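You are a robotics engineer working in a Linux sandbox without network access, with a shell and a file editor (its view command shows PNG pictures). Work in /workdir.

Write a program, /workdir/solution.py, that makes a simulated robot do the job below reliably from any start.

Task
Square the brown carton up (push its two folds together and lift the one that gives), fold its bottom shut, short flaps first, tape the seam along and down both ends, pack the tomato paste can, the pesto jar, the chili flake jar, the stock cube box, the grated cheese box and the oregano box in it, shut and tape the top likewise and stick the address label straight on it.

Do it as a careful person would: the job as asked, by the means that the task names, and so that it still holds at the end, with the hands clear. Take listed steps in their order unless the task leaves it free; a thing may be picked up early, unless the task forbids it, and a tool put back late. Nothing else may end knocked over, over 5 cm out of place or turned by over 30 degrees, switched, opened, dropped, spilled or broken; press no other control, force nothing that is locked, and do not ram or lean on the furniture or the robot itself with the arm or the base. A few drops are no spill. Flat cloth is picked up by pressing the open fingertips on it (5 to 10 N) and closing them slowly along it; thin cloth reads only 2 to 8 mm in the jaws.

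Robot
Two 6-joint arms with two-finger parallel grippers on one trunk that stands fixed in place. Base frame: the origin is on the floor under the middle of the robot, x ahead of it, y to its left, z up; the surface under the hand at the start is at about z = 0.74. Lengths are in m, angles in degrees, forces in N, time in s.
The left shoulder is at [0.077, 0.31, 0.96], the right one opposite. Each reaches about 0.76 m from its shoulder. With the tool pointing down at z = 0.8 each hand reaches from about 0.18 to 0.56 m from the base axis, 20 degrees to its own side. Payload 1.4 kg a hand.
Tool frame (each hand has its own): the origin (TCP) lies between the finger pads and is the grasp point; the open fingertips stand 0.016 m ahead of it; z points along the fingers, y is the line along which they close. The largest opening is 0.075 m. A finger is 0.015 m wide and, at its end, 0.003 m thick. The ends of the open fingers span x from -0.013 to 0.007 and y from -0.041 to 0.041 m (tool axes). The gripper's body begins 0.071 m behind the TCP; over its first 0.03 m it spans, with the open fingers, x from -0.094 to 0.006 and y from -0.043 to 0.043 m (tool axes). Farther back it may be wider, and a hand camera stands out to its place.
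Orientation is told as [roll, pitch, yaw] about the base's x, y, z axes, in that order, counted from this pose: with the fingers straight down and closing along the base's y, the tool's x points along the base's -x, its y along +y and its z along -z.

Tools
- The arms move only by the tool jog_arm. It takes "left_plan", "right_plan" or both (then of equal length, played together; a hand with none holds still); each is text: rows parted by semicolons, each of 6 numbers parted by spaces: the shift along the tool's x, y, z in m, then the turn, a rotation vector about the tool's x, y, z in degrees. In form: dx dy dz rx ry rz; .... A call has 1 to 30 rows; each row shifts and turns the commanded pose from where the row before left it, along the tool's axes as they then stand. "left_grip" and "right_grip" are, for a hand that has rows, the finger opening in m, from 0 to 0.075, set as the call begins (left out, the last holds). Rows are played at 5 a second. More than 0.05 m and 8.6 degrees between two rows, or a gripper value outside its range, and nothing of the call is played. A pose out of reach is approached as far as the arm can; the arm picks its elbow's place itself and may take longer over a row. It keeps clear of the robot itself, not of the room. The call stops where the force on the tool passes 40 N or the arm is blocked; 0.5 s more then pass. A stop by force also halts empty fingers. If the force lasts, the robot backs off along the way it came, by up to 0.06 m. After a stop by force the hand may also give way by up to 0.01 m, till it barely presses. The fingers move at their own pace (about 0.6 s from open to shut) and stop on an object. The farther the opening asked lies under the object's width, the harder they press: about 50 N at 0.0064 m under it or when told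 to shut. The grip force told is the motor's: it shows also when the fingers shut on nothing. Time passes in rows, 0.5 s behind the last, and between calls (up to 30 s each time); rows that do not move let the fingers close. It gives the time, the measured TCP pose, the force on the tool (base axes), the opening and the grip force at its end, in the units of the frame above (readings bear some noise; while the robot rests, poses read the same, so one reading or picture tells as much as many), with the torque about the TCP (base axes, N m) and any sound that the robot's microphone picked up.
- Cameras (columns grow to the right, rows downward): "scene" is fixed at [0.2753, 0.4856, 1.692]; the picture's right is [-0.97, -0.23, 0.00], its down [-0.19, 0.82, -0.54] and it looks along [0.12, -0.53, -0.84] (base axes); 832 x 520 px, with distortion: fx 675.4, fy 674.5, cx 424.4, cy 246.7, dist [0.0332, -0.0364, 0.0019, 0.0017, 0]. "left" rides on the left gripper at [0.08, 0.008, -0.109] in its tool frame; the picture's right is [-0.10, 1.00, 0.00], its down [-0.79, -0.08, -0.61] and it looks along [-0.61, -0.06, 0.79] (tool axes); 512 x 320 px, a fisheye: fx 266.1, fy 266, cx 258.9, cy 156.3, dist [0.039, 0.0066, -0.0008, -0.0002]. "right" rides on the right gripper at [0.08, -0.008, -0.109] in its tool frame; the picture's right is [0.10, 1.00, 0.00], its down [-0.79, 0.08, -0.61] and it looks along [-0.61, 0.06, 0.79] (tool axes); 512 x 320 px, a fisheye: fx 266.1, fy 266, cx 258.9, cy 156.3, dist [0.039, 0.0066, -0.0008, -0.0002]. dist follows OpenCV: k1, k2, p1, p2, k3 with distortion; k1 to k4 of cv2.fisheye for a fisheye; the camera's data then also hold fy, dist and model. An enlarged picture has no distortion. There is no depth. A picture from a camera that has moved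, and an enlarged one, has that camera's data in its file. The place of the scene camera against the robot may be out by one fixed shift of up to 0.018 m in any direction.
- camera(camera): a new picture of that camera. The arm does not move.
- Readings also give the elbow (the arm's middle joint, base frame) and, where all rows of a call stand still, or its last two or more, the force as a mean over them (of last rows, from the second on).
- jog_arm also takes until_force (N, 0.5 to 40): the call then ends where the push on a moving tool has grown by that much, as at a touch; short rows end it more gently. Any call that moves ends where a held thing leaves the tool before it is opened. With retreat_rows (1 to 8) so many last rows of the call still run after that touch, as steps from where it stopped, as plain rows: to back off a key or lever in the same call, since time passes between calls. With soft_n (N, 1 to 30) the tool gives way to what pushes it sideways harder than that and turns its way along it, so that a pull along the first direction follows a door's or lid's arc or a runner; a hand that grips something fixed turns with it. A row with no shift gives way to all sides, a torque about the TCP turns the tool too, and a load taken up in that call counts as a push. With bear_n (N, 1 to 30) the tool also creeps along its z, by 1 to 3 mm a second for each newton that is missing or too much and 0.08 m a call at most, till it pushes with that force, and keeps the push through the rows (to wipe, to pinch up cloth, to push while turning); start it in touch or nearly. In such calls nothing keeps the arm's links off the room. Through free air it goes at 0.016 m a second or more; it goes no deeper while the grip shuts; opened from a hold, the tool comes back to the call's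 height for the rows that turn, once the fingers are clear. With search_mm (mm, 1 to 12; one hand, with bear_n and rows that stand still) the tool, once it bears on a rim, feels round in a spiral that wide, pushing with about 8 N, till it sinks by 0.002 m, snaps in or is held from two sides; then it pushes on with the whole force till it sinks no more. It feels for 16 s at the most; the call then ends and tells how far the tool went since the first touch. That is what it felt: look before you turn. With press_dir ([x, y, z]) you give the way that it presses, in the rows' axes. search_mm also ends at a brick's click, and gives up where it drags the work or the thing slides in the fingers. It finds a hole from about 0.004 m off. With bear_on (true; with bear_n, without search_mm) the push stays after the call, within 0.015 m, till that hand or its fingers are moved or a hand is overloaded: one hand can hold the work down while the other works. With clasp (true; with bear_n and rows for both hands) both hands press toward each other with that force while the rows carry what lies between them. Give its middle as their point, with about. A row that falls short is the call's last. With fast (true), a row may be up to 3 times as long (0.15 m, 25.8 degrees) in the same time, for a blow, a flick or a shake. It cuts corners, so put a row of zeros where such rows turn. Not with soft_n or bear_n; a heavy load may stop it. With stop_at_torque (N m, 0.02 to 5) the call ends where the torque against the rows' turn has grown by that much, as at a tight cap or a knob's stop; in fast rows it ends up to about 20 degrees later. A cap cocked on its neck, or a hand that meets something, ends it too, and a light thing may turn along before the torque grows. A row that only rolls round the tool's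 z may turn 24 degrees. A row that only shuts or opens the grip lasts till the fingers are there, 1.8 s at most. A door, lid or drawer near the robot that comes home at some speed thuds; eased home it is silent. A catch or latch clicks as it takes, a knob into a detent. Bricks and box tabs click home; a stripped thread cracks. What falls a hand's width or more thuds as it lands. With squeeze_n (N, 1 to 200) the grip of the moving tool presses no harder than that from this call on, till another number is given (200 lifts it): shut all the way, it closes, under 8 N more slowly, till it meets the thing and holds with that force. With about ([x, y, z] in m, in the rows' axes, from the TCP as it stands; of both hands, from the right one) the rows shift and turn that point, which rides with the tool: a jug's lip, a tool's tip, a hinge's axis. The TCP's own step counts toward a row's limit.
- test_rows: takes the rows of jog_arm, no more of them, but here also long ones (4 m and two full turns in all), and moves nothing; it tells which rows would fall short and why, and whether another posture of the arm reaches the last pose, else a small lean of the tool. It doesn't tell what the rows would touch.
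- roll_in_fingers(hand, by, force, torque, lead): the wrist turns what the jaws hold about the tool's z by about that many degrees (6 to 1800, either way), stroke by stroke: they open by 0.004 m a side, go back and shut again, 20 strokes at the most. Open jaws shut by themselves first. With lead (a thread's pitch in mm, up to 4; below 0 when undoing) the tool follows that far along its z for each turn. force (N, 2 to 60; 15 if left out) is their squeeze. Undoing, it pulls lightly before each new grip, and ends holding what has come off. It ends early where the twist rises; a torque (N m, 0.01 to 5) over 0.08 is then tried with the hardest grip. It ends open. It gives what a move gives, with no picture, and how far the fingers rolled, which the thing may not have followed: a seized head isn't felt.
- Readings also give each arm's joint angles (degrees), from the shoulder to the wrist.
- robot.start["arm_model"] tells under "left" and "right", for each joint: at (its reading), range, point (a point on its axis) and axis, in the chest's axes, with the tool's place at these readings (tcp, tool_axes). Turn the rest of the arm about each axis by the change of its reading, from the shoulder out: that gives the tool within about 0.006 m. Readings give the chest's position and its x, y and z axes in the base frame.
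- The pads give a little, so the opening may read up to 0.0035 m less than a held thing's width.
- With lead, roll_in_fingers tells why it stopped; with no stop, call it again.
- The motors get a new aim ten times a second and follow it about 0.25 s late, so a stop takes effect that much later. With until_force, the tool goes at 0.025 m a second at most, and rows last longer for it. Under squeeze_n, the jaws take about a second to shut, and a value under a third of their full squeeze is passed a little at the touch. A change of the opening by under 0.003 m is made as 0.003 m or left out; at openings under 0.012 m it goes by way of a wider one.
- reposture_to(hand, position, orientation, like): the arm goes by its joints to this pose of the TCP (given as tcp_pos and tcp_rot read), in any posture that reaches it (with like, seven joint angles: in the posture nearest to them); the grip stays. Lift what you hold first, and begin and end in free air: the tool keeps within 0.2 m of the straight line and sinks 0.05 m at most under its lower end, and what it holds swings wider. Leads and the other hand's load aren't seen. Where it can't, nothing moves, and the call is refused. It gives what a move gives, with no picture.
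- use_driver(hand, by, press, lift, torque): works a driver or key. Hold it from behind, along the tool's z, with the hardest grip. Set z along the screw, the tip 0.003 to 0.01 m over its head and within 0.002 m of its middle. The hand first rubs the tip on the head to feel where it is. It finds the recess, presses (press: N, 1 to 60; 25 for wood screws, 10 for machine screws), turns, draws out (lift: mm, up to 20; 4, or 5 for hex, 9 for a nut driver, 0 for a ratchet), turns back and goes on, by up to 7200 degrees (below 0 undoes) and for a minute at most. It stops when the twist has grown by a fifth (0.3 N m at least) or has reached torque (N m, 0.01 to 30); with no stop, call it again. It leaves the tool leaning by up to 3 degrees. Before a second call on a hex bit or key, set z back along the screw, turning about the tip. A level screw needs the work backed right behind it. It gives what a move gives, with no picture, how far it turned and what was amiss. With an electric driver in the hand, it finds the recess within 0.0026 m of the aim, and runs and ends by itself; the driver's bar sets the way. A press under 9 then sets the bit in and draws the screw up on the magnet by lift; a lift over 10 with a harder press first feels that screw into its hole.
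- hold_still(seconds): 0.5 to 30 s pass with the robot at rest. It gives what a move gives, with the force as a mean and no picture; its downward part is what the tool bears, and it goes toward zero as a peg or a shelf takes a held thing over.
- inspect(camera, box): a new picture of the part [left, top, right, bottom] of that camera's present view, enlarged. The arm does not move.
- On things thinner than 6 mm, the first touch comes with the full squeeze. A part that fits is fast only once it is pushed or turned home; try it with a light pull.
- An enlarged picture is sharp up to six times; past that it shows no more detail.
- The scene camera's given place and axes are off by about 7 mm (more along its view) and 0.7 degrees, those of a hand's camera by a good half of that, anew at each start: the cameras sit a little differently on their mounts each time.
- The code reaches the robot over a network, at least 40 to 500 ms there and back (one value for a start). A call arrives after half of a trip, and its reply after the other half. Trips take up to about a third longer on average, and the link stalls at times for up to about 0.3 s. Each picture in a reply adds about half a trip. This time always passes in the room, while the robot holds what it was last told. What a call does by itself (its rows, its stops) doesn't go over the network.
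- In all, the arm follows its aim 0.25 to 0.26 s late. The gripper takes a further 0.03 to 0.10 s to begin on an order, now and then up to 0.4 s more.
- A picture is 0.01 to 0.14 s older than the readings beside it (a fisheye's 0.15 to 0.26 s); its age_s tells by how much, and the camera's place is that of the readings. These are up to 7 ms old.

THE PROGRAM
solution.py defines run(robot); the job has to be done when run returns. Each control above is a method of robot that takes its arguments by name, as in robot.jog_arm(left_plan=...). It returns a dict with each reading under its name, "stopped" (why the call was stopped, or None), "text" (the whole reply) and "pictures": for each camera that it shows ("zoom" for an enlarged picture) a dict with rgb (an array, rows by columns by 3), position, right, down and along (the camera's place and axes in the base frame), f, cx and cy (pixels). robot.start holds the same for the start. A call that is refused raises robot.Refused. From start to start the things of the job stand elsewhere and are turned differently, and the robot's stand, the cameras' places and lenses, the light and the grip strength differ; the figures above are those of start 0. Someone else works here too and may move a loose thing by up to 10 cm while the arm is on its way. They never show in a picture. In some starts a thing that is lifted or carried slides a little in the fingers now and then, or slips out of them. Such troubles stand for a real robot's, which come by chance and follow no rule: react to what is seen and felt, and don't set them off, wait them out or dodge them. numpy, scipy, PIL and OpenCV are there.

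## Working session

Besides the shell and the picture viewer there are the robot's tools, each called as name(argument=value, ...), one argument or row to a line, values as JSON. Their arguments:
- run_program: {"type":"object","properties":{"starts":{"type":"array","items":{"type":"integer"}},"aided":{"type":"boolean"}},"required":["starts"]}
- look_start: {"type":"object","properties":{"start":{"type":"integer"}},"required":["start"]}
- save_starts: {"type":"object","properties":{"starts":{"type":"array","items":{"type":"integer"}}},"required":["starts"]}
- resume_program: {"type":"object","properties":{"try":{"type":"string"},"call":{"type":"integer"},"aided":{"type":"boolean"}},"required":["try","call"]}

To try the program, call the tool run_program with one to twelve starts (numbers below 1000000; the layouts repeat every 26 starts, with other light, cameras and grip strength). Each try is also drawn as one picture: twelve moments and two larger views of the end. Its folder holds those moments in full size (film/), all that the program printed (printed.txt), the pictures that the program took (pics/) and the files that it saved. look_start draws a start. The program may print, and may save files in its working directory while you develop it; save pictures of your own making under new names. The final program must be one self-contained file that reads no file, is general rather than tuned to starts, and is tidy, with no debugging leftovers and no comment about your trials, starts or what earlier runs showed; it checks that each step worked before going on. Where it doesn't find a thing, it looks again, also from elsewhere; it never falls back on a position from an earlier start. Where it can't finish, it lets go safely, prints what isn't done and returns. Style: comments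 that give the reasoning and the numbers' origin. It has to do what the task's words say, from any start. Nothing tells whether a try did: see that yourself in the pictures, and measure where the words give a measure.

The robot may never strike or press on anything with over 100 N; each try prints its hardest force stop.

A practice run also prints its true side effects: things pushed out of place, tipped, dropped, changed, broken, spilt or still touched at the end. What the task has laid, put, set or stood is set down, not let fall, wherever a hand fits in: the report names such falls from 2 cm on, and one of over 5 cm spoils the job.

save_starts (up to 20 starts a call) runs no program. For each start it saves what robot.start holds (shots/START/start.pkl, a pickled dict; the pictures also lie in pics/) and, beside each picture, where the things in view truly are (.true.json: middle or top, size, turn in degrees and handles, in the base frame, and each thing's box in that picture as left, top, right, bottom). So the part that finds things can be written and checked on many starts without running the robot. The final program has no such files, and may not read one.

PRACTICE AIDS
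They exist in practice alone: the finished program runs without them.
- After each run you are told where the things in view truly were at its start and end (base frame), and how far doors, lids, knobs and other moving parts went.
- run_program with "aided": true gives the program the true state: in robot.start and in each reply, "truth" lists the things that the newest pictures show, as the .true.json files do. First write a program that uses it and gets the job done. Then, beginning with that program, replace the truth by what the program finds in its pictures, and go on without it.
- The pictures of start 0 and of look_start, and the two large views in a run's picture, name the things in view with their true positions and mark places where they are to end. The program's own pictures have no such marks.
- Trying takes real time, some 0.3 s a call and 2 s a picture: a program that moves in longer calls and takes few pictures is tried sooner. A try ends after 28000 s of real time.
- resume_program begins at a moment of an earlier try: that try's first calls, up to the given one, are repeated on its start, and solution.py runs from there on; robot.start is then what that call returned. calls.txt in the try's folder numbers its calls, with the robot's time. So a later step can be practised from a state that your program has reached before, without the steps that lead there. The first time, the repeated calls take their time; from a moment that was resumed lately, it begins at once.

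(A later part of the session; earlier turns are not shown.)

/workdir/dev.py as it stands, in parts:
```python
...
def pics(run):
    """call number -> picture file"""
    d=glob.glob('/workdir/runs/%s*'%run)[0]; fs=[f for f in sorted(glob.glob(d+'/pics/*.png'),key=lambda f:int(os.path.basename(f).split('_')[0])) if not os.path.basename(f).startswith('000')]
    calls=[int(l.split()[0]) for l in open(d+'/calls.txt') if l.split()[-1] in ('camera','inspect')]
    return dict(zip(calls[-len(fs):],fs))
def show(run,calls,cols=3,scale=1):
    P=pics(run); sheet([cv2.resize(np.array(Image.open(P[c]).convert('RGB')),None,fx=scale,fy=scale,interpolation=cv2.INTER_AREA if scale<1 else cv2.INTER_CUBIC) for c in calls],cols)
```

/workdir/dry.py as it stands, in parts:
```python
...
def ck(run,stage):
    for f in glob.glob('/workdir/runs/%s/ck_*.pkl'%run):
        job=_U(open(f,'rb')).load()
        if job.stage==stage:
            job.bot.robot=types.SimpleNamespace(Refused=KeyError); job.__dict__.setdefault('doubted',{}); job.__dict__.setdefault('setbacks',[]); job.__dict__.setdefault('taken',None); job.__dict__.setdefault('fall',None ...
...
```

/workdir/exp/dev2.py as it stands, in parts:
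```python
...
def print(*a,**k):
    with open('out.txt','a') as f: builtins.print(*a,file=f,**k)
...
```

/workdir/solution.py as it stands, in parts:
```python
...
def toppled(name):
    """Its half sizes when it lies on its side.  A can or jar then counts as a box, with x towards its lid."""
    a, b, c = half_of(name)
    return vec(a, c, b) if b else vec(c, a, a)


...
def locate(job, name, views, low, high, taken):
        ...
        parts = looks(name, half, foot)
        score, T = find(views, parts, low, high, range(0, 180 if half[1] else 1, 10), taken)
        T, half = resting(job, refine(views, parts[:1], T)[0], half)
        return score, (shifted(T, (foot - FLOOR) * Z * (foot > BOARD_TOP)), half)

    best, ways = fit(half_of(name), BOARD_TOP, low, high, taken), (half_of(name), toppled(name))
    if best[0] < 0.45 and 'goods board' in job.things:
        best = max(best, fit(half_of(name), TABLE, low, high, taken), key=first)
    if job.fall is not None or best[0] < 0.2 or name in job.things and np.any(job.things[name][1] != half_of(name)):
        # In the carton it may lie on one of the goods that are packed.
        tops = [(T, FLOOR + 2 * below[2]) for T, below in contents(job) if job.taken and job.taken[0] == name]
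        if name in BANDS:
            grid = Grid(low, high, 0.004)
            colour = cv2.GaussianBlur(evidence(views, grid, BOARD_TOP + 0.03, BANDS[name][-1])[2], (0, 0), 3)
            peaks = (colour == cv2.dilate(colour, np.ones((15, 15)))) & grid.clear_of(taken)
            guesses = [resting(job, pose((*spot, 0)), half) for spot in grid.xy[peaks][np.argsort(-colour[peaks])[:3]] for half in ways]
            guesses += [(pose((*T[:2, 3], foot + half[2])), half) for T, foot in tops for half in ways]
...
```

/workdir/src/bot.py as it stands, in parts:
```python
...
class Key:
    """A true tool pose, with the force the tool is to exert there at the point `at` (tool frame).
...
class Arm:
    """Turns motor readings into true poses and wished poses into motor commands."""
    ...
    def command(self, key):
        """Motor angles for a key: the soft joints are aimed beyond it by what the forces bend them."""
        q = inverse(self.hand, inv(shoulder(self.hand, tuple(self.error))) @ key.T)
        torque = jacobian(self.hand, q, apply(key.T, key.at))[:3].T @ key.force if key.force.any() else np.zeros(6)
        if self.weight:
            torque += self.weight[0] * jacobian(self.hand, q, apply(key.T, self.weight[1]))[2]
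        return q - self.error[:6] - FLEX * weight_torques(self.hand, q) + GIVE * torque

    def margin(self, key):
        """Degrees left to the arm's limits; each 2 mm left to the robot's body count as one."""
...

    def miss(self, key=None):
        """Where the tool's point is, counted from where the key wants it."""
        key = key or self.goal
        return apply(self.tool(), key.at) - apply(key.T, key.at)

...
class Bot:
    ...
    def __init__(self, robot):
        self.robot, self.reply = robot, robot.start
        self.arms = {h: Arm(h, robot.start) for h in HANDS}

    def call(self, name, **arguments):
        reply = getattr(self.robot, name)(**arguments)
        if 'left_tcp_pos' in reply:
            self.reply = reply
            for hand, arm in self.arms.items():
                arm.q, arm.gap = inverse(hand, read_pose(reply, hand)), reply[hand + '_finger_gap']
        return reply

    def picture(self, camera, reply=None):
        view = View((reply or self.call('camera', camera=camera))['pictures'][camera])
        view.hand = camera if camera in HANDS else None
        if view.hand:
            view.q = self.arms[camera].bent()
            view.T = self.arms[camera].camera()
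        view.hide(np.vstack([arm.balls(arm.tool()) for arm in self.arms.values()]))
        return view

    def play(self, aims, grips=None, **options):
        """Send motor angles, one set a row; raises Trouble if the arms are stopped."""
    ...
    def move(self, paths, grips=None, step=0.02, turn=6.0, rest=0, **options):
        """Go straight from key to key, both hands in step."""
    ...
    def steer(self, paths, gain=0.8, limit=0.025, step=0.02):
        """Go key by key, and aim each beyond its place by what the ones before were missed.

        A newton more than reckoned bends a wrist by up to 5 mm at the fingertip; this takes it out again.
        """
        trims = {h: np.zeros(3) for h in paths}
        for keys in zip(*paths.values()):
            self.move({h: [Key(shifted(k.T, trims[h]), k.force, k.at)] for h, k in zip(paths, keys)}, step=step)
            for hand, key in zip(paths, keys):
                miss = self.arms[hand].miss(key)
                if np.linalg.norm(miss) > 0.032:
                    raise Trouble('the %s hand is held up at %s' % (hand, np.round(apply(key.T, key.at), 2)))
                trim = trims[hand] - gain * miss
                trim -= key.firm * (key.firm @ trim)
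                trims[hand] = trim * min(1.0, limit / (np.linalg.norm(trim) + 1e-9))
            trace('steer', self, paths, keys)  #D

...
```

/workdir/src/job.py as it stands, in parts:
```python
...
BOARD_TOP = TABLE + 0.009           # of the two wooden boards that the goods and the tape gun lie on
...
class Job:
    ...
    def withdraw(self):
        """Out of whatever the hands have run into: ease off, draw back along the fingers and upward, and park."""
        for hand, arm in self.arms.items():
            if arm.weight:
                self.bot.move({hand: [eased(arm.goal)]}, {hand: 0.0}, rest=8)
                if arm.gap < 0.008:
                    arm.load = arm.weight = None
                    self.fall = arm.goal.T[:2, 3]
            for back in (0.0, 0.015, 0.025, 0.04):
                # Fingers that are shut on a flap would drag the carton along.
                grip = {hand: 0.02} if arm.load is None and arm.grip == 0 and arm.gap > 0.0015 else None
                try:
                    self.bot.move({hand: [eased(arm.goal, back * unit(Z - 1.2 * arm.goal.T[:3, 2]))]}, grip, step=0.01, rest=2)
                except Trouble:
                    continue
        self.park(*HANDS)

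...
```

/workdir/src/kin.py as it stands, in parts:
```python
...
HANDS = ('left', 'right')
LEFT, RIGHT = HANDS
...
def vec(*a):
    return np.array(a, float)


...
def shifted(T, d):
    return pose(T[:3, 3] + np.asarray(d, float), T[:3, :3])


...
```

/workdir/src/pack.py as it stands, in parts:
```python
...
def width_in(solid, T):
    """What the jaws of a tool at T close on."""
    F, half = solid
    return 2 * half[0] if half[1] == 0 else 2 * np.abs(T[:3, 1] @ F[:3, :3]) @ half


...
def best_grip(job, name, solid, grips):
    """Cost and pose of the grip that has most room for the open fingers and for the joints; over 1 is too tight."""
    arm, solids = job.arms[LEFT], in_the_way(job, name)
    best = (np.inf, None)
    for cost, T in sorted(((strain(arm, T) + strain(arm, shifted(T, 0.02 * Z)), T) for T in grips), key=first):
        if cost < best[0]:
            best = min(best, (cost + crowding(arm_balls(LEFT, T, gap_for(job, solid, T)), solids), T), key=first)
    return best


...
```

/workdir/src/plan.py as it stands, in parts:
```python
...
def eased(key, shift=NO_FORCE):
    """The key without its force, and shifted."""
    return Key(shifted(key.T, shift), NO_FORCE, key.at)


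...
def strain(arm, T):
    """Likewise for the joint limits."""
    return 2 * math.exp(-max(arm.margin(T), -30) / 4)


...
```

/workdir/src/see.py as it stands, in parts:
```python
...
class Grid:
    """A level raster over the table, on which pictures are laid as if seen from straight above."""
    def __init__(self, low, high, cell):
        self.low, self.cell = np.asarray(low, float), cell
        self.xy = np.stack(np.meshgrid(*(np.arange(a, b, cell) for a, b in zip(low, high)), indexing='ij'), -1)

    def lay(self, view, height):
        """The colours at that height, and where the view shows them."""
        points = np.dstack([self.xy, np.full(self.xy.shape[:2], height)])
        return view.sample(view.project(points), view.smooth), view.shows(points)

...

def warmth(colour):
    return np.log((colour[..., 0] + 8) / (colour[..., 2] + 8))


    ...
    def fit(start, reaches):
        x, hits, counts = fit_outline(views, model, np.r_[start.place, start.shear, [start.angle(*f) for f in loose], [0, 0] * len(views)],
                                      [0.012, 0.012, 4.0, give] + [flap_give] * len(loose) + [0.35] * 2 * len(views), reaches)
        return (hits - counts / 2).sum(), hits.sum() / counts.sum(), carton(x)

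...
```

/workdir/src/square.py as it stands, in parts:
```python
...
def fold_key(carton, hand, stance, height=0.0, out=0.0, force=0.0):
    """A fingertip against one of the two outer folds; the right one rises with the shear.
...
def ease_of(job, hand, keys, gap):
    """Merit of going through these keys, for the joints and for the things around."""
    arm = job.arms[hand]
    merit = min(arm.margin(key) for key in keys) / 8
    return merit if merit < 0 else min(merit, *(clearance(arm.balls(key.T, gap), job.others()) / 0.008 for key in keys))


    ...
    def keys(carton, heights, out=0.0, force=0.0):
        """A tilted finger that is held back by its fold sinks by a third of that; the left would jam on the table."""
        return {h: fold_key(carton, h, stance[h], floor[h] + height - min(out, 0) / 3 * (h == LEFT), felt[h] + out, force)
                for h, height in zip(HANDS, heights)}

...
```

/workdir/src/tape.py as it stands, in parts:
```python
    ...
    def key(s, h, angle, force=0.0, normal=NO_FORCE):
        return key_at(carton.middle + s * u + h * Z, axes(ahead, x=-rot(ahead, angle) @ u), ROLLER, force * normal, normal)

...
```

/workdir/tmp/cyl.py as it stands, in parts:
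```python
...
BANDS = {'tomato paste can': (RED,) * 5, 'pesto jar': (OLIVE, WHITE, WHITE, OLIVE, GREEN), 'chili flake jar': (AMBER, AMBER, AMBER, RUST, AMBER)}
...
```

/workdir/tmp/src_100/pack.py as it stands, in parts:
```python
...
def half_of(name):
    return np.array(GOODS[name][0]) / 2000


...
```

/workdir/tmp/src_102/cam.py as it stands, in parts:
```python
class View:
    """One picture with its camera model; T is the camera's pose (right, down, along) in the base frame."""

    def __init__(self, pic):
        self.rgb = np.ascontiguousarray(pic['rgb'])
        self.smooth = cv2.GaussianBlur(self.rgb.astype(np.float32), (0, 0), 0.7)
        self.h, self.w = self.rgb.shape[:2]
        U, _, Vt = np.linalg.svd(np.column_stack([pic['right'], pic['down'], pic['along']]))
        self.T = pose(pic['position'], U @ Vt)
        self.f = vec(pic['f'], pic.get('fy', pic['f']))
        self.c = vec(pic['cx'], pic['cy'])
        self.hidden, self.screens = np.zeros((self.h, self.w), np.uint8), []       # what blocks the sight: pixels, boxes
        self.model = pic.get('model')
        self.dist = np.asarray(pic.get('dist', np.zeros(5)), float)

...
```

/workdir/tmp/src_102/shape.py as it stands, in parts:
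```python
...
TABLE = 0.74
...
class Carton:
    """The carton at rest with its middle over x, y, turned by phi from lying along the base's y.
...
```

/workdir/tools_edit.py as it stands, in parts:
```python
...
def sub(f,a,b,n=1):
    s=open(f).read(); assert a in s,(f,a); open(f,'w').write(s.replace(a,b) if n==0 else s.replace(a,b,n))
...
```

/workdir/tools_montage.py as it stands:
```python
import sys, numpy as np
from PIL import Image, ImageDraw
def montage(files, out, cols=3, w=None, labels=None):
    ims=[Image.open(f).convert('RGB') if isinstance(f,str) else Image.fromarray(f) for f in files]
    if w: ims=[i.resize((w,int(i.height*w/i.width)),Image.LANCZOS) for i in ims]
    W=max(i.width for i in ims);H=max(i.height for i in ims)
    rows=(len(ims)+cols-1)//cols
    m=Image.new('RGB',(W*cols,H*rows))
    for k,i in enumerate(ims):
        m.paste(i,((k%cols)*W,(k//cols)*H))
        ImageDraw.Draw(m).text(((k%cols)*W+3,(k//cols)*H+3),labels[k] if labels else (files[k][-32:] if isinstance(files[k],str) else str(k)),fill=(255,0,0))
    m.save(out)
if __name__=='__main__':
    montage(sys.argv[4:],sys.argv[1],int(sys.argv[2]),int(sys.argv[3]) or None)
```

```bash
cd /workdir && sed -n '40,80p' dev.py; sed -n '484,492p' runs/107_start82/calls.txt | cut -c1-150
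```

```text
                if k.endswith('zoom'): W=out[k[:-5]][-1]; V.T=W.T@inv(W.old)@V.old
    return out,json.load(open(d+'/truth.json'))
DATA=[n for n in range(25) if n not in (7,23,14,24)]
def kept(run,n):
    f=glob.glob('/workdir/runs/%s*/views_%04d_*.pkl'%(run,n))[0]; vs,T=pickle.load(open(f,'rb')); out=[]
    for a in vs:
        V=View.__new__(View); V.__dict__.update(a); V.screens=[]; V.smooth=cv2.GaussianBlur(V.rgb.astype(np.float32),(0,0),0.7); out.append(V)
    return out,T
def pics(run):
    """call number -> picture file"""
    d=glob.glob('/workdir/runs/%s*'%run)[0]; fs=[f for f in sorted(glob.glob(d+'/pics/*.png'),key=lambda f:int(os.path.basename(f).split('_')[0])) if not os.path.basename(f).startswith('000')]
    calls=[int(l.split()[0]) for l in open(d+'/calls.txt') if l.split()[-1] in ('camera','inspect')]
    return dict(zip(calls[-len(fs):],fs))
def show(run,calls,cols=3,scale=1):
    P=pics(run); sheet([cv2.resize(np.array(Image.open(P[c]).convert('RGB')),None,fx=scale,fy=scale,interpolation=cv2.INTER_AREA if scale<1 else cv2.INTER_CUBIC) for c in calls],cols)
484 1016.9 s camera
485 1022.1 s jog_arm
486 1025.8 s jog_arm
487 1026.1 s camera
488 1028.1 s jog_arm
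489 1029.3 s jog_arm
490 1030.5 s jog_arm
491 1034.8 s jog_arm
492 1037.0 s jog_arm
```

```bash
cd /workdir && python3 -c "
from dev import *
P=pics('107_start82'); ks=[c for c in P if 480<=c<=525]; print(ks)
show('107_start82',[484,487]+[c for c in ks if c>505][:4],3)
"
```

```text
[482, 484, 487, 504, 505, 507, 510, 513, 516]
```

View /workdir/tmp/m.png

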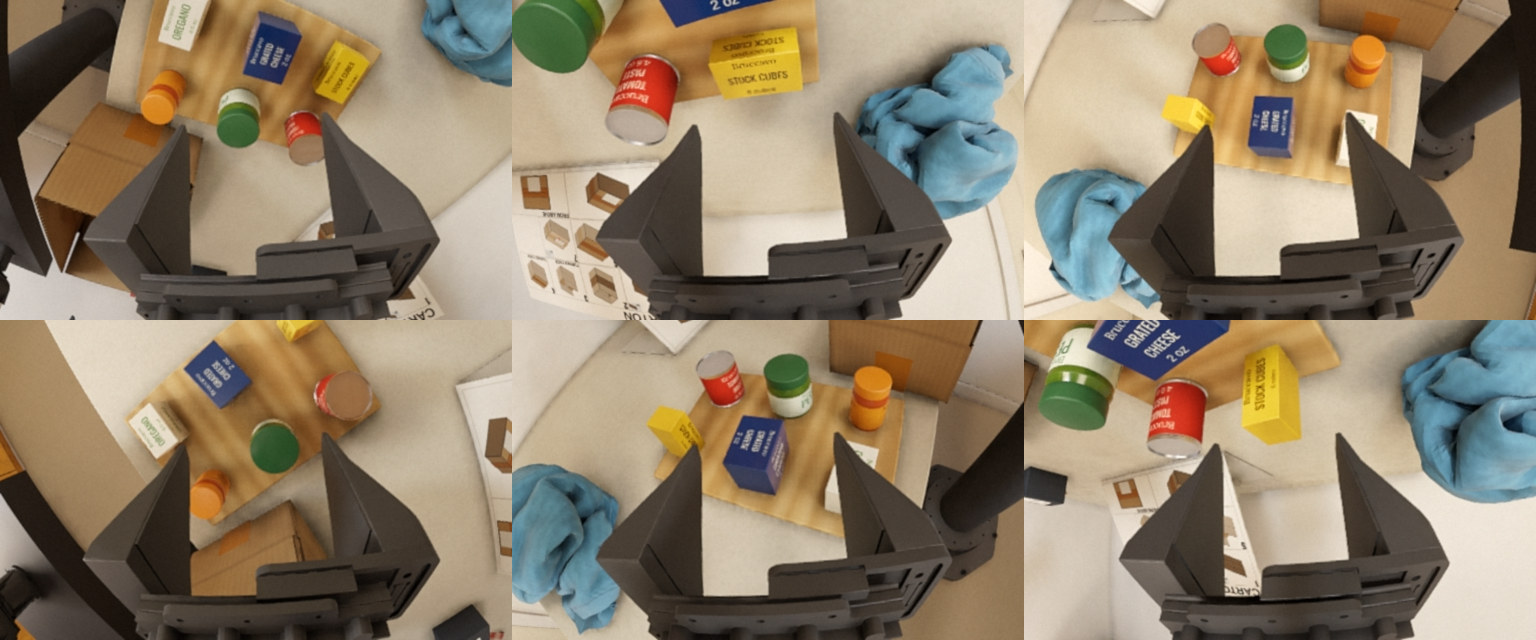

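```bash
cd /workdir && cat src/square.py; grep -n "toppled" src/*.py | cut -c1-120
```

```text
# Tilts and leans to choose from.  The back of a shut finger stands upright at a tilt of 20 degrees.
STANCES = {LEFT: list(itertools.product((20, 14), range(0, 41, 10))), RIGHT: list(itertools.product((12,), range(0, 41, 10)))}


def shovel(carton, hand, tilt, lean):
    """Tool axes with the fingers tilted towards the carton's middle, and leaning away from the robot for reach."""
    return rot(Z, carton.place[2]) @ rot(Y, -lean) @ rot(X, -SIDE[hand] * tilt) @ DOWN


def fold_key(carton, hand, stance, height=0.0, out=0.0, force=0.0):
    """A fingertip against one of the two outer folds; the right one rises with the shear.

    The left hand pushes with the back of its shut fingers.  The right one is open and takes its fold
    between the fingers, to push with the outer one and later to press on top with the inner one.
    """
    tilt, lean = stance
    u, a = carton.along, math.radians(carton.shear)
    diagonal = (LENGTH + WIDTH * math.cos(a)) * u - WIDTH * math.sin(a) * Z
    point = carton.middle * (1, 1, 0) + SIDE[hand] * (diagonal @ u / 2 + out) * u + (TABLE + height) * Z
    corner = np.interp(lean, (0, 10), (0.001, 0.006))
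    if hand == LEFT:
        # Once the wall is steep the fingertip climbs it a little: pushed along the table, it would dig in.
        climb = np.interp(carton.shear, (25, 70), (0, 0.009))
        return key_at(point + climb * (Z - u / math.tan(a)), shovel(carton, hand, tilt + max(carton.shear - 50, 0) / 2, lean),
                      vec(corner, -0.003, 0.016), -force * u)
    return key_at(point + WIDTH * (math.sin(a) - math.sin(math.radians(FLAT))) * Z, shovel(carton, hand, tilt, lean),
                  vec(corner, -OPEN / 2, 0.016), force * (unit(diagonal) if carton.shear > 10 else u))


def crease_key(carton, stance, angle, force=NO_FORCE, lift=0.0):
    """The right hand's inner fingertip on the upper wall, 0.075 from its edge, with the walls sheared to that angle."""
    a, u = math.radians(angle), carton.along
    foot = carton.middle * (1, 1, 0) + (OPEN - HALF[0] + WIDTH / 2 * math.cos(math.radians(carton.shear))) * u
    return key_at(foot - WIDTH * math.cos(a) * u + (TABLE + 2 * BOARD + WIDTH * math.sin(a) + lift) * Z,
                  shovel(carton, RIGHT, np.clip(10 - 0.4 * (angle - 90), 0, 10), stance[1]),
                  vec(np.interp(stance[1], (0, 10), (0.001, 0.006)), OPEN / 2 + 0.0015, 0.016), force)


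def ease_of(job, hand, keys, gap):
    """Merit of going through these keys, for the joints and for the things around."""
    arm = job.arms[hand]
    merit = min(arm.margin(key) for key in keys) / 8
    return merit if merit < 0 else min(merit, *(clearance(arm.balls(key.T, gap), job.others()) / 0.008 for key in keys))


def open_carton(job, flat, goal):
    """Push the folds together and lift the right one, which gives; the carton ends square, at the goal."""
    bot = job.bot

    def state(angle):
        share = np.clip((angle - 30) / 55, 0, 1)
        drift = WIDTH / 2 * (math.cos(math.radians(flat.shear)) - math.cos(math.radians(min(angle, 30)))) * flat.along
        return Carton((1 - share) * (flat.place + drift) + share * goal, 0, angle)

    square, stance, gaps_of = Carton(goal, 0, 90.0), {}, {LEFT: 0.0, RIGHT: OPEN}
    yield min(job.footing(square), *(job.room(Carton(goal + 0.06 * square.along * (a > 90), 0, a)) for a in (90, 135)))
    for hand in HANDS:
        def merit(option):
            keys = [fold_key(flat, hand, option, h, 0.012) for h in (0.002, 0.05)]
            keys += [fold_key(state(a), hand, option, 0.003, 0, f) for a, f in ((7, 19), (30, 7), (60, 5), (88, 5))]
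            keys += [crease_key(square, option, a, -6 * Z, 0.004) for a in (90, 115, 140) if hand == RIGHT]
            return min(ease_of(job, hand, keys, gaps_of[hand]), 1.0) - option[1] / 400 + option[0] / 200 - 0.06

        stance[hand] = max(STANCES[hand], key=merit)
        yield merit(stance[hand])
    yield max(first_hold(job, square), 0.02)
    yield
    floor, felt = {h: 0.0 for h in HANDS}, {h: 0.0 for h in HANDS}

    def keys(carton, heights, out=0.0, force=0.0):
        """A tilted finger that is held back by its fold sinks by a third of that; the left would jam on the table."""
        return {h: fold_key(carton, h, stance[h], floor[h] + height - min(out, 0) / 3 * (h == LEFT), felt[h] + out, force)
                for h, height in zip(HANDS, heights)}

    def go(*moments, **options):
        bot.move({h: [m[h] for m in moments] for h in HANDS}, **options)

    def tip(hand):
        return apply(job.arms[hand].tool(), job.arms[hand].goal.at)

    def span():
        return np.linalg.norm(tip(LEFT) - tip(RIGHT))

    job.travel({h: key.T for h, key in keys(flat, (0.05, 0.05), 0.012).items()}, gaps_of, rest=2)
    seen = fit_carton([bot.picture(hand) for hand in HANDS], flat, 0.01, 0.01)[2]
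    trace('note', job, 'close look', seen.place - flat.place, stance)  #D
    if np.any(np.abs(np.array([flat.along, flat.across]) @ (seen.middle - flat.middle)) > (0.007, 0.02)) or abs(seen.place[2] - flat.place[2]) > 3:
        raise Trouble('the flat carton has been moved')
    go(keys(flat, (0.008, 0.008), 0.012))
    # Along its fingers a hand is stiff, up to 10 N a millimetre; so it is the wrists that press the tips down.
    go({h: Key(key.T, -4 * Z, key.at) for h, key in keys(flat, (-0.002, -0.002), 0.014).items()}, step=0.004)
    floor.update({h: np.clip(tip(h)[2] - TABLE, -0.003, 0.002) for h in HANDS})
    trace('note', job, 'floor', [tip(h)[2] for h in HANDS])  #D
    # The right fold stands 7 to 14 mm over the table; a fingertip higher than 9 mm slips over it.
    # It gives at 10 to 20 N, and needs less the farther it has opened.
    for height, most in ((0.0055, 21), (0.005, 25), (0.0065, 29)):
        heights = 0.0005, height
        # Force without contact would swing the soft wrists up and over the folds, so touch them first.
        go(keys(flat, (0.002, height), 0.012), keys(flat, heights, -0.01), step=0.004)
        for hand, key in keys(flat, heights).items():
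            felt[hand] += SIDE[hand] * job.arms[hand].miss(key) @ flat.along
        go(*[keys(flat, heights, -0.008 * (1 - force / 8), force) for force in (2, 4, 6, 8)])
        before = span()
        trace('note', job, 'felt', felt, before)  #D
        if abs(before - LENGTH - WIDTH) > 0.016:
            raise Trouble('a fingertip has missed its fold')
        go(*[keys(state(angle), heights, 0, force) for angle, force in
             ((6, 8), (6, most), *[(7.4, most)] * 3, (10, most - 2), (14, most - 5), (19, 11), (25, 9), (30, 8))], step=0.005)
        trace('note', job, 'gave', before - span())  #D
        # At 30 degrees the folds are 13.5 mm nearer each other.
        if before - span() > 0.007:
            break
        go(keys(flat, heights, 0, 7), keys(flat, heights), keys(flat, heights, 0.012), step=0.01)
    else:
        raise Trouble('neither fold gives')
    go(*[keys(state(angle), heights, 0, 5) for angle in (40, 50, 60, 70, 80, 88)], step=0.015)
    job.carton = square = square.at(goal + (felt[LEFT] - felt[RIGHT]) / 2 * square.along)
    bot.move({RIGHT: [crease_key(square, stance[RIGHT], 90, 3 * square.along, 0.006),
                      crease_key(square, stance[RIGHT], 90, 3 * square.along - 8 * Z)]}, step=0.005)
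    left = job.arms[LEFT].goal
    bot.move({LEFT: [eased(left), eased(left, 0.008 * square.along + 0.02 * Z), eased(left, 0.015 * square.along + 0.09 * Z)]})
    job.park(LEFT)
    overbend(job, square, stance[RIGHT], 9)


def overbend(job, carton, stance, seconds):
    """Shear the lying carton on to its creases' stop at 135 degrees and hold it there.

    Friction under the fingertip draws the upper wall along, so nothing has to hold the carton back.
    The creases take a set with time: after nine seconds they spring back to square.
    """
    u = carton.along
    job.bot.move({RIGHT: [crease_key(carton, stance, a, (3 * u - 8 * Z) * max(0, (130 - a) / 40) - 4 * Z * min(1, (a - 90) / 40))
                          for a in range(95, 141, 5)]})
    job.bot.wait(seconds)
    job.bot.move({RIGHT: [crease_key(carton, stance, a, NO_FORCE, 0.004) for a in range(135, 89, -5)]})
    job.bot.move({RIGHT: [eased(crease_key(carton, (0, stance[1] + 10), 90), 0.035 * Z - 0.015 * u)]})


def too_near(place):
    """By about how much a lying carton is too near the robot for a hand to take its flaps and tip it."""
    return max(0.0, 0.497 + 0.0022 * place[2] - place[0])


def opening(job, flat):
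    """Open the carton where it lies, and draw it meanwhile to where there is room to crease it."""
    for hand, gap in ((LEFT, 0.0), (RIGHT, OPEN)):
        yield max(ease_of(job, hand, [fold_key(flat, hand, stance, 0.002, 0.012)], gap) for stance in STANCES[hand])
    goals = sorted((flat.place + (x, y, phi) for x in (-0.025, 0, 0.025) for y in (-0.04, 0, 0.04) for phi in (0, -6)),
                   key=lambda goal: np.linalg.norm((goal - flat.place) * (1, 1, 0.002)) + 3 * too_near(goal))
    merit, goal, step = best_of(((goal, open_carton(job, flat, goal)) for goal in goals), 8)
    yield merit
    yield
    job.expect(step, Carton(goal, 0, 88.0), Carton(flat.place))


def drag(job, flat, goal):
    """Slide the flat carton under two fingertips; their rubber holds better than the table does."""
    ways = [flat.at(flat.place + share * (goal.place - flat.place)) for share in np.linspace(0, 1, 6)]
    yield min(job.room(way) for way in ways[1:]) + 0.5
    keys = {}
    for hand, arm in job.arms.items():
        points = [way.middle + SIDE[hand] * 0.1 * way.along for way in ways]
        pull = 2.5 * unit(points[-1] - points[0] + 1e-6 * X)
        touches = [Touch(point, -Z, pull - 6 * Z, [TABLE_TOP], rot(Z, way.place[2] - flat.place[2])) for point, way in zip(points, ways)]
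        # Slanted fingers give way to a top that is higher than thought; upright ones would jam on it.
        keys[hand], merit = fingertip_keys(arm, touches, job.others() + TRUNK + [box(flat.middle, (0.3, 0.01, 0.7), flat.place[2])],
                                           (1.0,), slant=(22, 55), firm=Z)
        yield merit
    yield
    job.travel({h: eased(keys[h][0], 0.03 * Z).T for h in HANDS}, {h: 0.0 for h in HANDS})
    job.bot.move({h: [eased(keys[h][0], -0.003 * Z), Key(keys[h][0].T, -6 * Z, keys[h][0].at)] for h in HANDS}, step=0.008)
    job.bot.steer({h: keys[h][1:] + [Key(keys[h][-1].T, -6 * Z, keys[h][-1].at, Z)] for h in HANDS}, 0.6, step=0.008)
    job.bot.move({h: [eased(keys[h][-1]), eased(keys[h][-1], 0.04 * Z)] for h in HANDS})
src/goods.py:22:def toppled(name):
src/goods.py:106:    best, ways = fit(half_of(name), BOARD_TOP, low, high, taken), (half_of(name), toppled(name))
src/goods.py:124:            others = [fit(toppled(name), foot, low, high, taken) for foot in (BOARD_TOP, TABLE)]
```

```bash
cd /workdir && cat dry.py | head -30; cat > tmp/w2.py <<'E'
import sys; sys.path.insert(0,'/workdir')
from dry import *
import re
out=[]
for d in sorted(glob.glob('runs/10[027]_start*')+glob.glob('runs/096_start*')):
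    txt=open(d+'/out.txt').read()
    try: job=ck(d[5:],1)
    except Exception as e: continue
    for m in re.finditer(r'opening \(([-\d.e,]+)\) [-\d.e]+\n\d+ close look \S+ \{\((\d+),(\d+)\) \((\d+),(\d+)\)\}\n.*\n.*\n(.*)',txt):
        flat=Carton(np.array(eval(m.group(1))),0,7.0); st={LEFT:(int(m.group(2)),int(m.group(3))),RIGHT:(int(m.group(4)),int(m.group(5)))}
        o=[]
        for h in HANDS:
            a=job.arms[h]; df=a.command(fold_key(flat,h,st[h],0.003,0,21))-a.command(fold_key(flat,h,st[h],0.003,0,0)); o+=[round(x) for x in df[3:5]]
        out.append((max(map(abs,o)),d[5:],round(flat.place[2]),st[LEFT],o,m.group(6)[:18]))
for o in sorted(out)[::-1][:14]: print(*o)
print(len(out),[o[0] for o in sorted(out)])
E
python3 tmp/w2.py
```

```text
# dry run header: the real steps, routes and reach checks, with no robot and all sensing taken as fine
import re
_src=open('/workdir/off.py').read()
SENSED=['the fingertips met no carton','a fingertip has missed its fold','neither fold gives','the carton has slipped','the fingers have missed']
def _open(f):
    s=open(f).read()
    for m in SENSED: s=re.sub(r"raise Trouble\('%s.*"%m,'pass',s)
    return s
exec(_src.replace("compile(open(f'/workdir/src/{_f}.py').read()","compile(_open(f'/workdir/src/{_f}.py')"))
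def _follow(self,aims,grips=None,*a,**k):
    for h,g in (grips or {}).items(): self.arms[h].grip=self.arms[h].gap=g
    for h,q in aims.items(): self.arms[h].aim=q[-1]
    self.n=getattr(self,'n',0)+1
Bot.play=lambda s,a,g=None,**k:_follow(s,a,g); Bot.follow=_follow; Bot.wait=lambda s,t:None; Bot.picture=lambda s,*a:type("V",(),{})()
_tool=Arm.tool
Arm.tool=lambda self,q=None,error=None: self.goal.T if q is None and hasattr(self,'goal') else _tool(self,q,error)
Arm.holds=lambda s,w:True
def fit_carton(views,guess,*a): return 99,0.9,guess
find_gun=find_label=find_goods=lambda *a:None
def glance(views,name,solid,reach): return solid[0]
def label_near(views,edge,*a): return 1,edge
def find(*a): return 1,None
def confirm(v,p,T,*a): return T
_look=Job.look
Job.look=lambda s,h,p,count=1,*a,**k:_look(s,h,p,1,*a,**k)
_play=Bot.follow
def _f2(self,aims,grips=None,*a,**k):
    _play(self,aims,grips)
    for h,g in (grips or {}).items():
        if g==0 and k.get('squeeze_n'): self.arms[h].gap=0.022 if h==RIGHT else 0.045
0 [] 
```

```bash
cd /workdir && sed -n '30,70p' dry.py
```

```text
        if g==0 and k.get('squeeze_n'): self.arms[h].gap=0.022 if h==RIGHT else 0.045
Bot.follow=_f2
NOTE={'slide','tumble'}
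def trace(what,job,*a):
    if what=='note' and a[0]=='restage': print('RS',a[1][:4],'%.1f %.1f;'%a[2:]); return
    if what=='note' and a[0] in('slot','other slot'): print('%.1f'%a[1]); return
    if what=='note' and a[0] in('over','label seen'): return
    if what=='note' and (a[0] in NOTE or len(a)==3 and isinstance(a[2],float) and np.shape(a[1])==(3,)):
        print(*['(%d,%d,%d)'%tuple(np.rint(x*[100,100,1])) if isinstance(x,np.ndarray) else '%.2f'%x if isinstance(x,float) else x[:6] for x in (a[0],a[-2],a[-1])],end='; ')
_print=print
def print(*a,**k): _print(*a,**{'end':' ',**k})
def through(job,a=1,b=99):
    job.bot.robot.Refused=KeyError; del_=job.things.pop('clutter',None)
    for i,(name,done,attempt) in list(enumerate(stages(job)))[a:b+1]:
        if not accomplish(job,done,attempt): print('GAVE UP',name); return
def dry(steps,layouts=None):
    for n in (layouts or [int(a) for a in sys.argv[2:]] or LAY)[int(sys.argv[1])::2]:
        job=lay(n); t0=time.time(); print(n)
        for h,arm in job.arms.items(): arm.goal=Key(parked(h))
        try: steps(job)
        except Trouble as t: print('TROUBLE',t)
        except Exception: import traceback; print(' | '.join(l.strip()[:110] for l in traceback.format_exc().splitlines() if '^' not in l)[-330:])
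        print('%.0fs'%(time.time()-t0),end='\n',flush=True)
import pickle,glob,types
class _U(pickle.Unpickler):
    def persistent_load(self,p): return globals()[p[2:]]
def ck(run,stage):
    for f in glob.glob('/workdir/runs/%s/ck_*.pkl'%run):
        job=_U(open(f,'rb')).load()
        if job.stage==stage:
            job.bot.robot=types.SimpleNamespace(Refused=KeyError); job.__dict__.setdefault('doubted',{}); job.__dict__.setdefault('setbacks',[]); job.__dict__.setdefault('taken',None); job.__dict__.setdefault('fall',None); job.packed={n:(F if isinstance(F,tuple) else (F,half_of(n))) for n,F in job.packed.items()}; return job
from PIL import Image
def pics(run):
    d=glob.glob('/workdir/runs/%s*'%run)[0]; fs=[f for f in sorted(glob.glob(d+'/pics/*.png'),key=lambda f:int(os.path.basename(f).split('_')[0])) if not os.path.basename(f).startswith('000')]
    calls=[int(l.split()[0]) for l in open(d+'/calls.txt') if l.split()[-1] in ('camera','inspect')]
    return dict(zip(calls[-len(fs):],fs))
def view_at(job,run,call):
    f=pics(run)[call]; d=json.load(open(f[:-4]+'.json')); d['rgb']=np.array(Image.open(f).convert('RGB')); V=View(d)
    V.hand=LEFT if 'left' in os.path.basename(f) else RIGHT; arm=job.arms[V.hand]; q=inverse(V.hand,V.T@inv(arm.mount))
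    V.q=q+FLEX*weight_torques(V.hand,q); V.T=arm.camera(V.q); V.hide(arm_balls(V.hand,arm.tool(V.q),OPEN)); V.screens=[]
    return V
```

```bash
cd /workdir && sed -i 's/^from dry import \*/exec(open("\/workdir\/dry.py").read())/' tmp/w2.py && sed -i 's/except Exception as e: continue/except Exception as e: _print(e); continue/; s/: print(\*o)/: _print(*o)/' tmp/w2.py && python3 tmp/w2.py 2>&1 | tail -16; grep -A4 "opening" runs/107_start78/out.txt | head
```

```text
0 [] 52 opening (0.389,-0.209,-3.69) -0.516
52 slide (0.499,-0.18,0) 0.588
65 LOOK99 145,144 k0 500,-183,1 sh2 0,-1,0,3/0,1,0,1 
65 opening (0.5,-0.183,1.5) -0.0172
65 slide (0.479,-0.18,-12) 0.743
78 LOOK98 118,118 k0 479,-176,-12 sh2 0,2,0,2/2,0,-0,0 
78 opening (0.479,-0.176,-12.1) 0.687
82 close look (-0.00104,8.33e-05,0.134) {(14,40) (12,20)}
84 floor (0.74,0.742)
86 felt {-0.00204 -0.000214} 0.406
```

```bash
cd /workdir && sed -i "s#glob.glob('runs/10\[027\]_start\*')+glob.glob('runs/096_start\*')#glob.glob('/workdir/runs/10[027]_start*')#; s#d\[5:\]#d[14:]#g" tmp/w2.py && sed -i 's/^out=\[\]/res=[]/; s/out\.append/res.append/; s/sorted(out)/sorted(res)/g; s/len(out)/len(res)/' tmp/w2.py && python3 tmp/w2.py 2>&1 | tail -16; head -3 tmp/w2.py
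```

```text
25 107_start83 29 (20, 10) [-25, -6, 17, -17]    STOP 62 stopped
25 107_start83 27 (20, 10) [-25, -6, 16, -17]    STOP 85 stopped
21 107_start87 2 (14, 10) [-8, -17, 0, -21] 74 gave 0.0113
21 107_start82 5 (14, 40) [-8, -17, -2, -21] 242 gave 0.000896
21 107_start80 -12 (20, 20) [-9, -18, 4, -21] 61 gave 0.0771
21 102_start93 10 (20, 40) [-10, -19, 1, -21] 60 gave 0.0115
21 102_start72 -8 (14, 40) [-8, -18, 2, -21] 72 gave 0.0118
21 100_start66 -3 (20, 20) [-10, -17, 3, -21] 73 gave 0.011
21 100_start60 -1 (14, 10) [-13, -17, 6, -21] 142 gave 0.0114
20 107_start86 -8 (20, 20) [-9, -18, 3, -20] 61 gave 0.0111
20 107_start85 3 (20, 10) [-14, -15, 9, -20] 74 gave 0.0125
20 107_start84 1 (14, 40) [-5, -19, -4, -20] 74 gave 0.0106
20 107_start80 -13 (20, 20) [-6, -19, 0, -20] 82 gave 0.000958
20 107_start78 -12 (14, 40) [-7, -20, 0, -20] 87 gave 0.000526
34 [19, 19, 19, 19, 19, 19, 19, 19, 20, 20, 20, 20, 20, 20, 20, 20, 20, 20, 20, 20, 20, 20, 20, 20, 20, 21, 21, 21, 21, 21, 21, 21, 25, 25] import sys; sys.path.insert(0,'/workdir')
exec(open("/workdir/dry.py").read())
import re
```

```bash
cd /workdir && cp -r src tmp/src_107 && cat > tmp/e1.py <<'E'
import sys; sys.path.insert(0,'/workdir')
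from tools_edit import *
sub('bot',"""            self.move({h: [Key(shifted(k.T, trims[h]), k.force, k.at)] for h, k in zip(paths, keys)}, step=step)
""","""            self.move({h: [self.arms[h].trimmed(k, trims[h])] for h, k in zip(paths, keys)}, step=step)
""")
sub('bot',"""    def miss(self, key=None):""","""    def trimmed(self, key, trim):
        \"\"\"The key shifted by as much of the trim as the arm has room for.\"\"\"
        options = [Key(shifted(key.T, share * trim), key.force, key.at) for share in (1, 0.75, 0.5, 0.25, 0)]
        return next((option for option in options if self.margin(option) > 0.8), options[-1])

    def miss(self, key=None):""")
sub('job',"""                self.bot.move({hand: [eased(arm.goal)]}, {hand: 0.0}, rest=8)
""","""                self.bot.play({hand: [arm.aim] * 8}, {hand: 0.0})
""")
# white balance
sub('cam',"""    def __init__(self, pic):
        self.rgb = np.ascontiguousarray(pic['rgb'])
""","""    def __init__(self, pic, gains=1.0):
        self.rgb = np.clip(np.rint(pic['rgb'] * gains), 0, 255).astype(np.uint8)
""")
sub('bot',"""        self.arms = {h: Arm(h, robot.start) for h in HANDS}
""","""        self.arms = {h: Arm(h, robot.start) for h in HANDS}
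        self.gains = {camera: white_balance(View(picture)) for camera, picture in robot.start['pictures'].items()}
""")
sub('bot',"""    def picture(self, camera, reply=None):
        view = View((reply or self.call('camera', camera=camera))['pictures'][camera])
""","""    def picture(self, camera):
        view = View(self.call('camera', camera=camera)['pictures'][camera], self.gains[camera])
""")
sub('see',"""def warmth(colour):""","""def white_balance(view):
    \"\"\"Gains that give the table, the palest of what covers much of its plane, the colour that it has on average.\"\"\"
    colour, visible = Grid((0.3, -0.65), (0.8, 0.6), 0.01).lay(view, TABLE)
    logs = np.log(colour[visible] + 8)
    red, green, blue = np.median(logs[logs[:, 2] >= np.percentile(logs[:, 2], 70)], 0)
    return np.exp(np.clip((0.08 + green - red, 0, -0.14 + green - blue), -0.25, 0.25))


def warmth(colour):""")
# opening: wrists that yield too far
sub('square',"""            return min(ease_of(job, hand, keys, gaps_of[hand]), 1.0) - option[1]""","""            # The robot takes an arm for blocked once a joint lags behind its command by about 23 degrees.
            lag = np.abs(job.arms[hand].command(keys[2]) - job.arms[hand].command(eased(keys[2]))).max()
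            return min(ease_of(job, hand, keys, gaps_of[hand]), (21.5 - lag) / 2, 1.0) - option[1]""")
# goods
sub('goods','''def toppled(name):
    """Its half sizes when it lies on its side.  A can or jar then counts as a box, with x towards its lid."""
    a, b, c = half_of(name)
    return vec(a, c, b) if b else vec(c, a, a)
''','''def toppled(name):
    """Its half sizes in each way that it can topple.  A can or jar then counts as a box, with x towards its lid."""
    a, b, c = half_of(name)
    return [vec(a, c, b), vec(max(b, c), min(b, c), a)] if b else [vec(c, a, a)]
''')
sub('goods',"(half_of(name), toppled(name))","(half_of(name), *toppled(name))")
sub('goods',"others = [fit(toppled(name), foot, low, high, taken) for foot in (BOARD_TOP, TABLE)]","others = [fit(half, foot, low, high, taken) for half in ways[1:] for foot in (BOARD_TOP, TABLE)]")
sub('goods',"if job.fall is not None or best[0] < 0.2 or","if job.fall is not None or best[0] < (0.2 if name in BANDS else 0.35) or")
sub('pack',"""    for cost, T in sorted(((strain(arm, T) + strain(arm, shifted(T, 0.02 * Z)), T) for T in grips), key=first):
""","""
    def effort(T):
        # With under 5 mm to spare on each side, a finger may come down on the thing and tip it.
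        return strain(arm, T) + strain(arm, shifted(T, 0.02 * Z)) + math.exp((width_in(solid, T) - 0.065) / 0.003)

    for cost, T in sorted(((effort(T), T) for T in grips), key=first):
""")
E
python3 tmp/e1.py && grep -n "picture(" src/*.py | grep -v "picture(hand)\|picture(LEFT)\|picture(RIGHT)" | cut -c1-170; cat src/body.py | sed -n '1,99p' | grep -n "hide\|def " ; cat src/flaps.py
```

```text
7:def finger_balls():
33:def hand_balls(gap):
38:def link_balls(hand, frames):
42:def arm_balls(hand, T, gap, load=None):
48:def box(centre, size, yaw=0.0):
52:def gaps(balls, solids):
67:def distances(balls, solids):
71:def clearance(balls, solids):
75:def skin(solid):
83:def carried(balls, T):
87:def apart(a, b):
97:def body_room(balls):


SET = 0.6                           # share of a fold that a crease keeps
CREASE = 1.6                        # N m that a metre of crease takes to fold
HEEL = vec(-0.095, 0, -0.042)       # the fingers' rear corner, tool frame


def flap_pushes(carton, wall, end, angles, aside=NO_SHIFT, reach=0.066):
    """The touches that fold a flap through these angles, `reach` from its crease and `aside` from its middle."""
    moments = CREASE * (LENGTH if wall in LONG else WIDTH) * np.interp(angles - angles[0], (0, 10, 50), (0, 0.65, 1))
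    touches = []
    for angle, moment in zip(angles, moments):
        state = carton.folded([wall], end, angle)
        F = state.flap(wall, end)[0]
        push = end * F[:3, 1]
        touches.append(Touch(apply(F, (0, -end * BOARD / 2, reach - FLAP / 2)) + aside, push, moment / reach * push,
                             state.panels, rot(F[:3, 0], -angle * end)))
    return touches


def flap_keys(job, hand, touches, obstacles=()):
    return fingertip_keys(job.arms[hand], touches, job.around() + list(obstacles), (0, 0.3, 0.6), slant=(-20, 90), near=0.025)


def before(keys, touches, i=0):
    return eased(keys[i], -0.016 * touches[i].push)


def let_rise(keys, touches, i):
    """Back along a push as far as its moment i, and away from the flap."""
    return [eased(key) for key in keys[i:][::-1]] + [before(keys, touches, i)]


def fold(job, carton, walls, end, angle):
    """Fold two opposite flaps in to that angle and let them take a set.

    The carton slides, tips and shears at a fraction of the force that a flap needs, so both hands
    push at once, each on the middle of its flap.  They go as for a square carton, and so draw it square.
    """
    walls, square = sorted(walls, key=lambda wall: -carton.flap(wall, end)[0][1, 3]), carton.sheared(90.0)
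    starts = [carton.angle(wall, end) for wall in walls]
    advance = (angle - min(starts)) * np.linspace(0, 1, 14) ** 1.25
    one, other = (carton.panels[3 * WALLS.index(wall)][0][:3, 3] for wall in walls)
    fence = pose(carton.middle + 0.22 * Z, axes(Z, x=one - other)), vec(0.001, 0.1, 0.15)       # keeps the hands apart
    keys, touches, back = {}, {}, {}
    for hand, wall, start in zip(HANDS, walls, starts):
        angles = np.minimum(start + advance, angle)
        touches[hand] = flap_pushes(square, wall, end, angles)
        touches[hand][0].boxes = square.panels + carton.panels
        keys[hand], merit = flap_keys(job, hand, touches[hand], [fence])
        yield merit
        back[hand] = let_rise(keys[hand], touches[hand], np.argmax(angles > SET * angle - 12))
    yield

    def push():
        job.travel({h: before(keys[h], touches[h]).T for h in HANDS}, {h: 0.0 for h in HANDS})
        job.bot.steer(keys)
        trace('spy', job)  #D
        job.bot.wait(9)
        job.bot.move(back)
        yield

    job.expect(push(), square.folded(walls, end, SET * angle), carton)


def close_top(job, carton):
    """Fold the long top flaps over the short ones, which spring up too far for them to pass.

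    The right hand holds both short flaps down, one under its fingertips and one under their heel, till
    the left has the far flap part way over them; then it folds the near flap against the left's hold.
    """
    bot, right = job.bot, job.arms[RIGHT]
    near, far = sorted(LONG, key=lambda wall: carton.flap(wall, TOP)[0][0, 3])
    flat = carton.folded(SHORT, TOP, 92)

    def hold(aside, lean, height, force=0.0):
        R = rot(Z, carton.place[2] + 90) @ rot(X, lean) @ rot(Y, -39) @ np.diag([1.0, -1.0, -1.0])
        point = carton.middle + (HEIGHT / 2 - BOARD / 2 + height) * Z + aside * carton.across
        return key_at(point, R, (vec(-0.005, 0, 0.016) + HEEL) / 2, -force * Z)

    sweep = [carton.folded([wall], TOP, angle).flap(wall, TOP) for wall, angle in ((far, 0), (far, 15), (far, 30), (far, 42), (near, -8))]
    merit, *stance = max((min(min(right.margin(hold(*stance, h, 12)) / 12, clearance(right.balls(hold(*stance, h).T, 0), sweep) / 0.015)
                              for h in (-0.012, 0.05)), *stance)
                         for stance in itertools.product(np.arange(-0.04, 0, 0.005), range(-24, 1, 4)))
    yield merit
    holder = functools.partial(hold, *stance)
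    far_pushes = flap_pushes(flat, far, TOP, vec(0, 4, 10, 17, 25, 33, 42, 52, 62, 72, 82, 90), 0.015 * carton.along)
    for touch in far_pushes[:7]:
        touch.avoid = np.vstack([right.balls(holder(h).T, 0) for h in (-0.012, 0.04)])
    far_pushes[-1].boxes = far_pushes[-1].boxes + [flat.folded([near], TOP, a).flap(near, TOP) for a in (30, 50, 70)]
    far_pushes[-1].force = -12 * Z
    far_keys, merit = flap_keys(job, LEFT, far_pushes)
    yield merit
    near_pushes = flap_pushes(flat.folded([far], TOP, 90), near, TOP, 90 * np.linspace(0, 1, 10) ** 1.25, -0.015 * carton.along)
    for touch in near_pushes:
        touch.avoid = job.arms[LEFT].balls(far_keys[-1].T, 0)
    near_keys, merit = flap_keys(job, RIGHT, near_pushes)
    yield merit
    yield

    def push():
        job.travel({RIGHT: holder(0.11).T, LEFT: before(far_keys, far_pushes).T}, {h: 0.0 for h in HANDS})
        bot.move({RIGHT: [holder(0.05)]})
        bot.steer({RIGHT: [holder(*moment) for moment in ((0.045, 0), (0.03, 3), (0.015, 5.5), (0, 7), (-0.009, 8), (-0.009, 8))]})
        bot.steer({LEFT: far_keys[:7]})
        trace('spy', job)  #D
        job.carton = flat.folded([far], TOP, 42)
        bot.move({RIGHT: [holder(0.0, 5), holder(0.02), holder(0.11)]})
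        job.travel({RIGHT: before(near_keys, near_pushes).T})
        bot.steer({LEFT: far_keys[6:]})
        bot.steer({RIGHT: near_keys})
        trace('spy', job)  #D
        bot.wait(8)
        bot.move({LEFT: let_rise(far_keys, far_pushes, 6), RIGHT: let_rise(near_keys, near_pushes, 5)})
        yield

    job.expect(push(), flat.folded(LONG, TOP, SET * 90), carton)Traceback (most recent call last):
  File "/workdir/tmp/e1.py", line 3, in <module>
    sub('bot',"""            self.move({h: [Key(shifted(k.T, trims[h]), k.force, k.at)] for h, k in zip(paths, keys)}, step=step)
    ~~~^^^^^^^^^^^^^^^^^^^^^^^^^^^^^^^^^^^^^^^^^^^^^^^^^^^^^^^^^^^^^^^^^^^^^^^^^^^^^^^^^^^^^^^^^^^^^^^^^^^^^^^^^^^^^^^^^^^^^^^^^^
    ""","""            self.move({h: [self.arms[h].trimmed(k, trims[h])] for h, k in zip(paths, keys)}, step=step)
    ^^^^^^^^^^^^^^^^^^^^^^^^^^^^^^^^^^^^^^^^^^^^^^^^^^^^^^^^^^^^^^^^^^^^^^^^^^^^^^^^^^^^^^^^^^^^^^^^^^^^^^^^^^^^^^
    """)
    ^^^^
  File "/workdir/tools_edit.py", line 6, in sub
    s=open(f).read(); assert a in s,(f,a); open(f,'w').write(s.replace(a,b) if n==0 else s.replace(a,b,n))
      ~~~~^^^
FileNotFoundError: [Errno 2] No such file or directory: 'bot'
```

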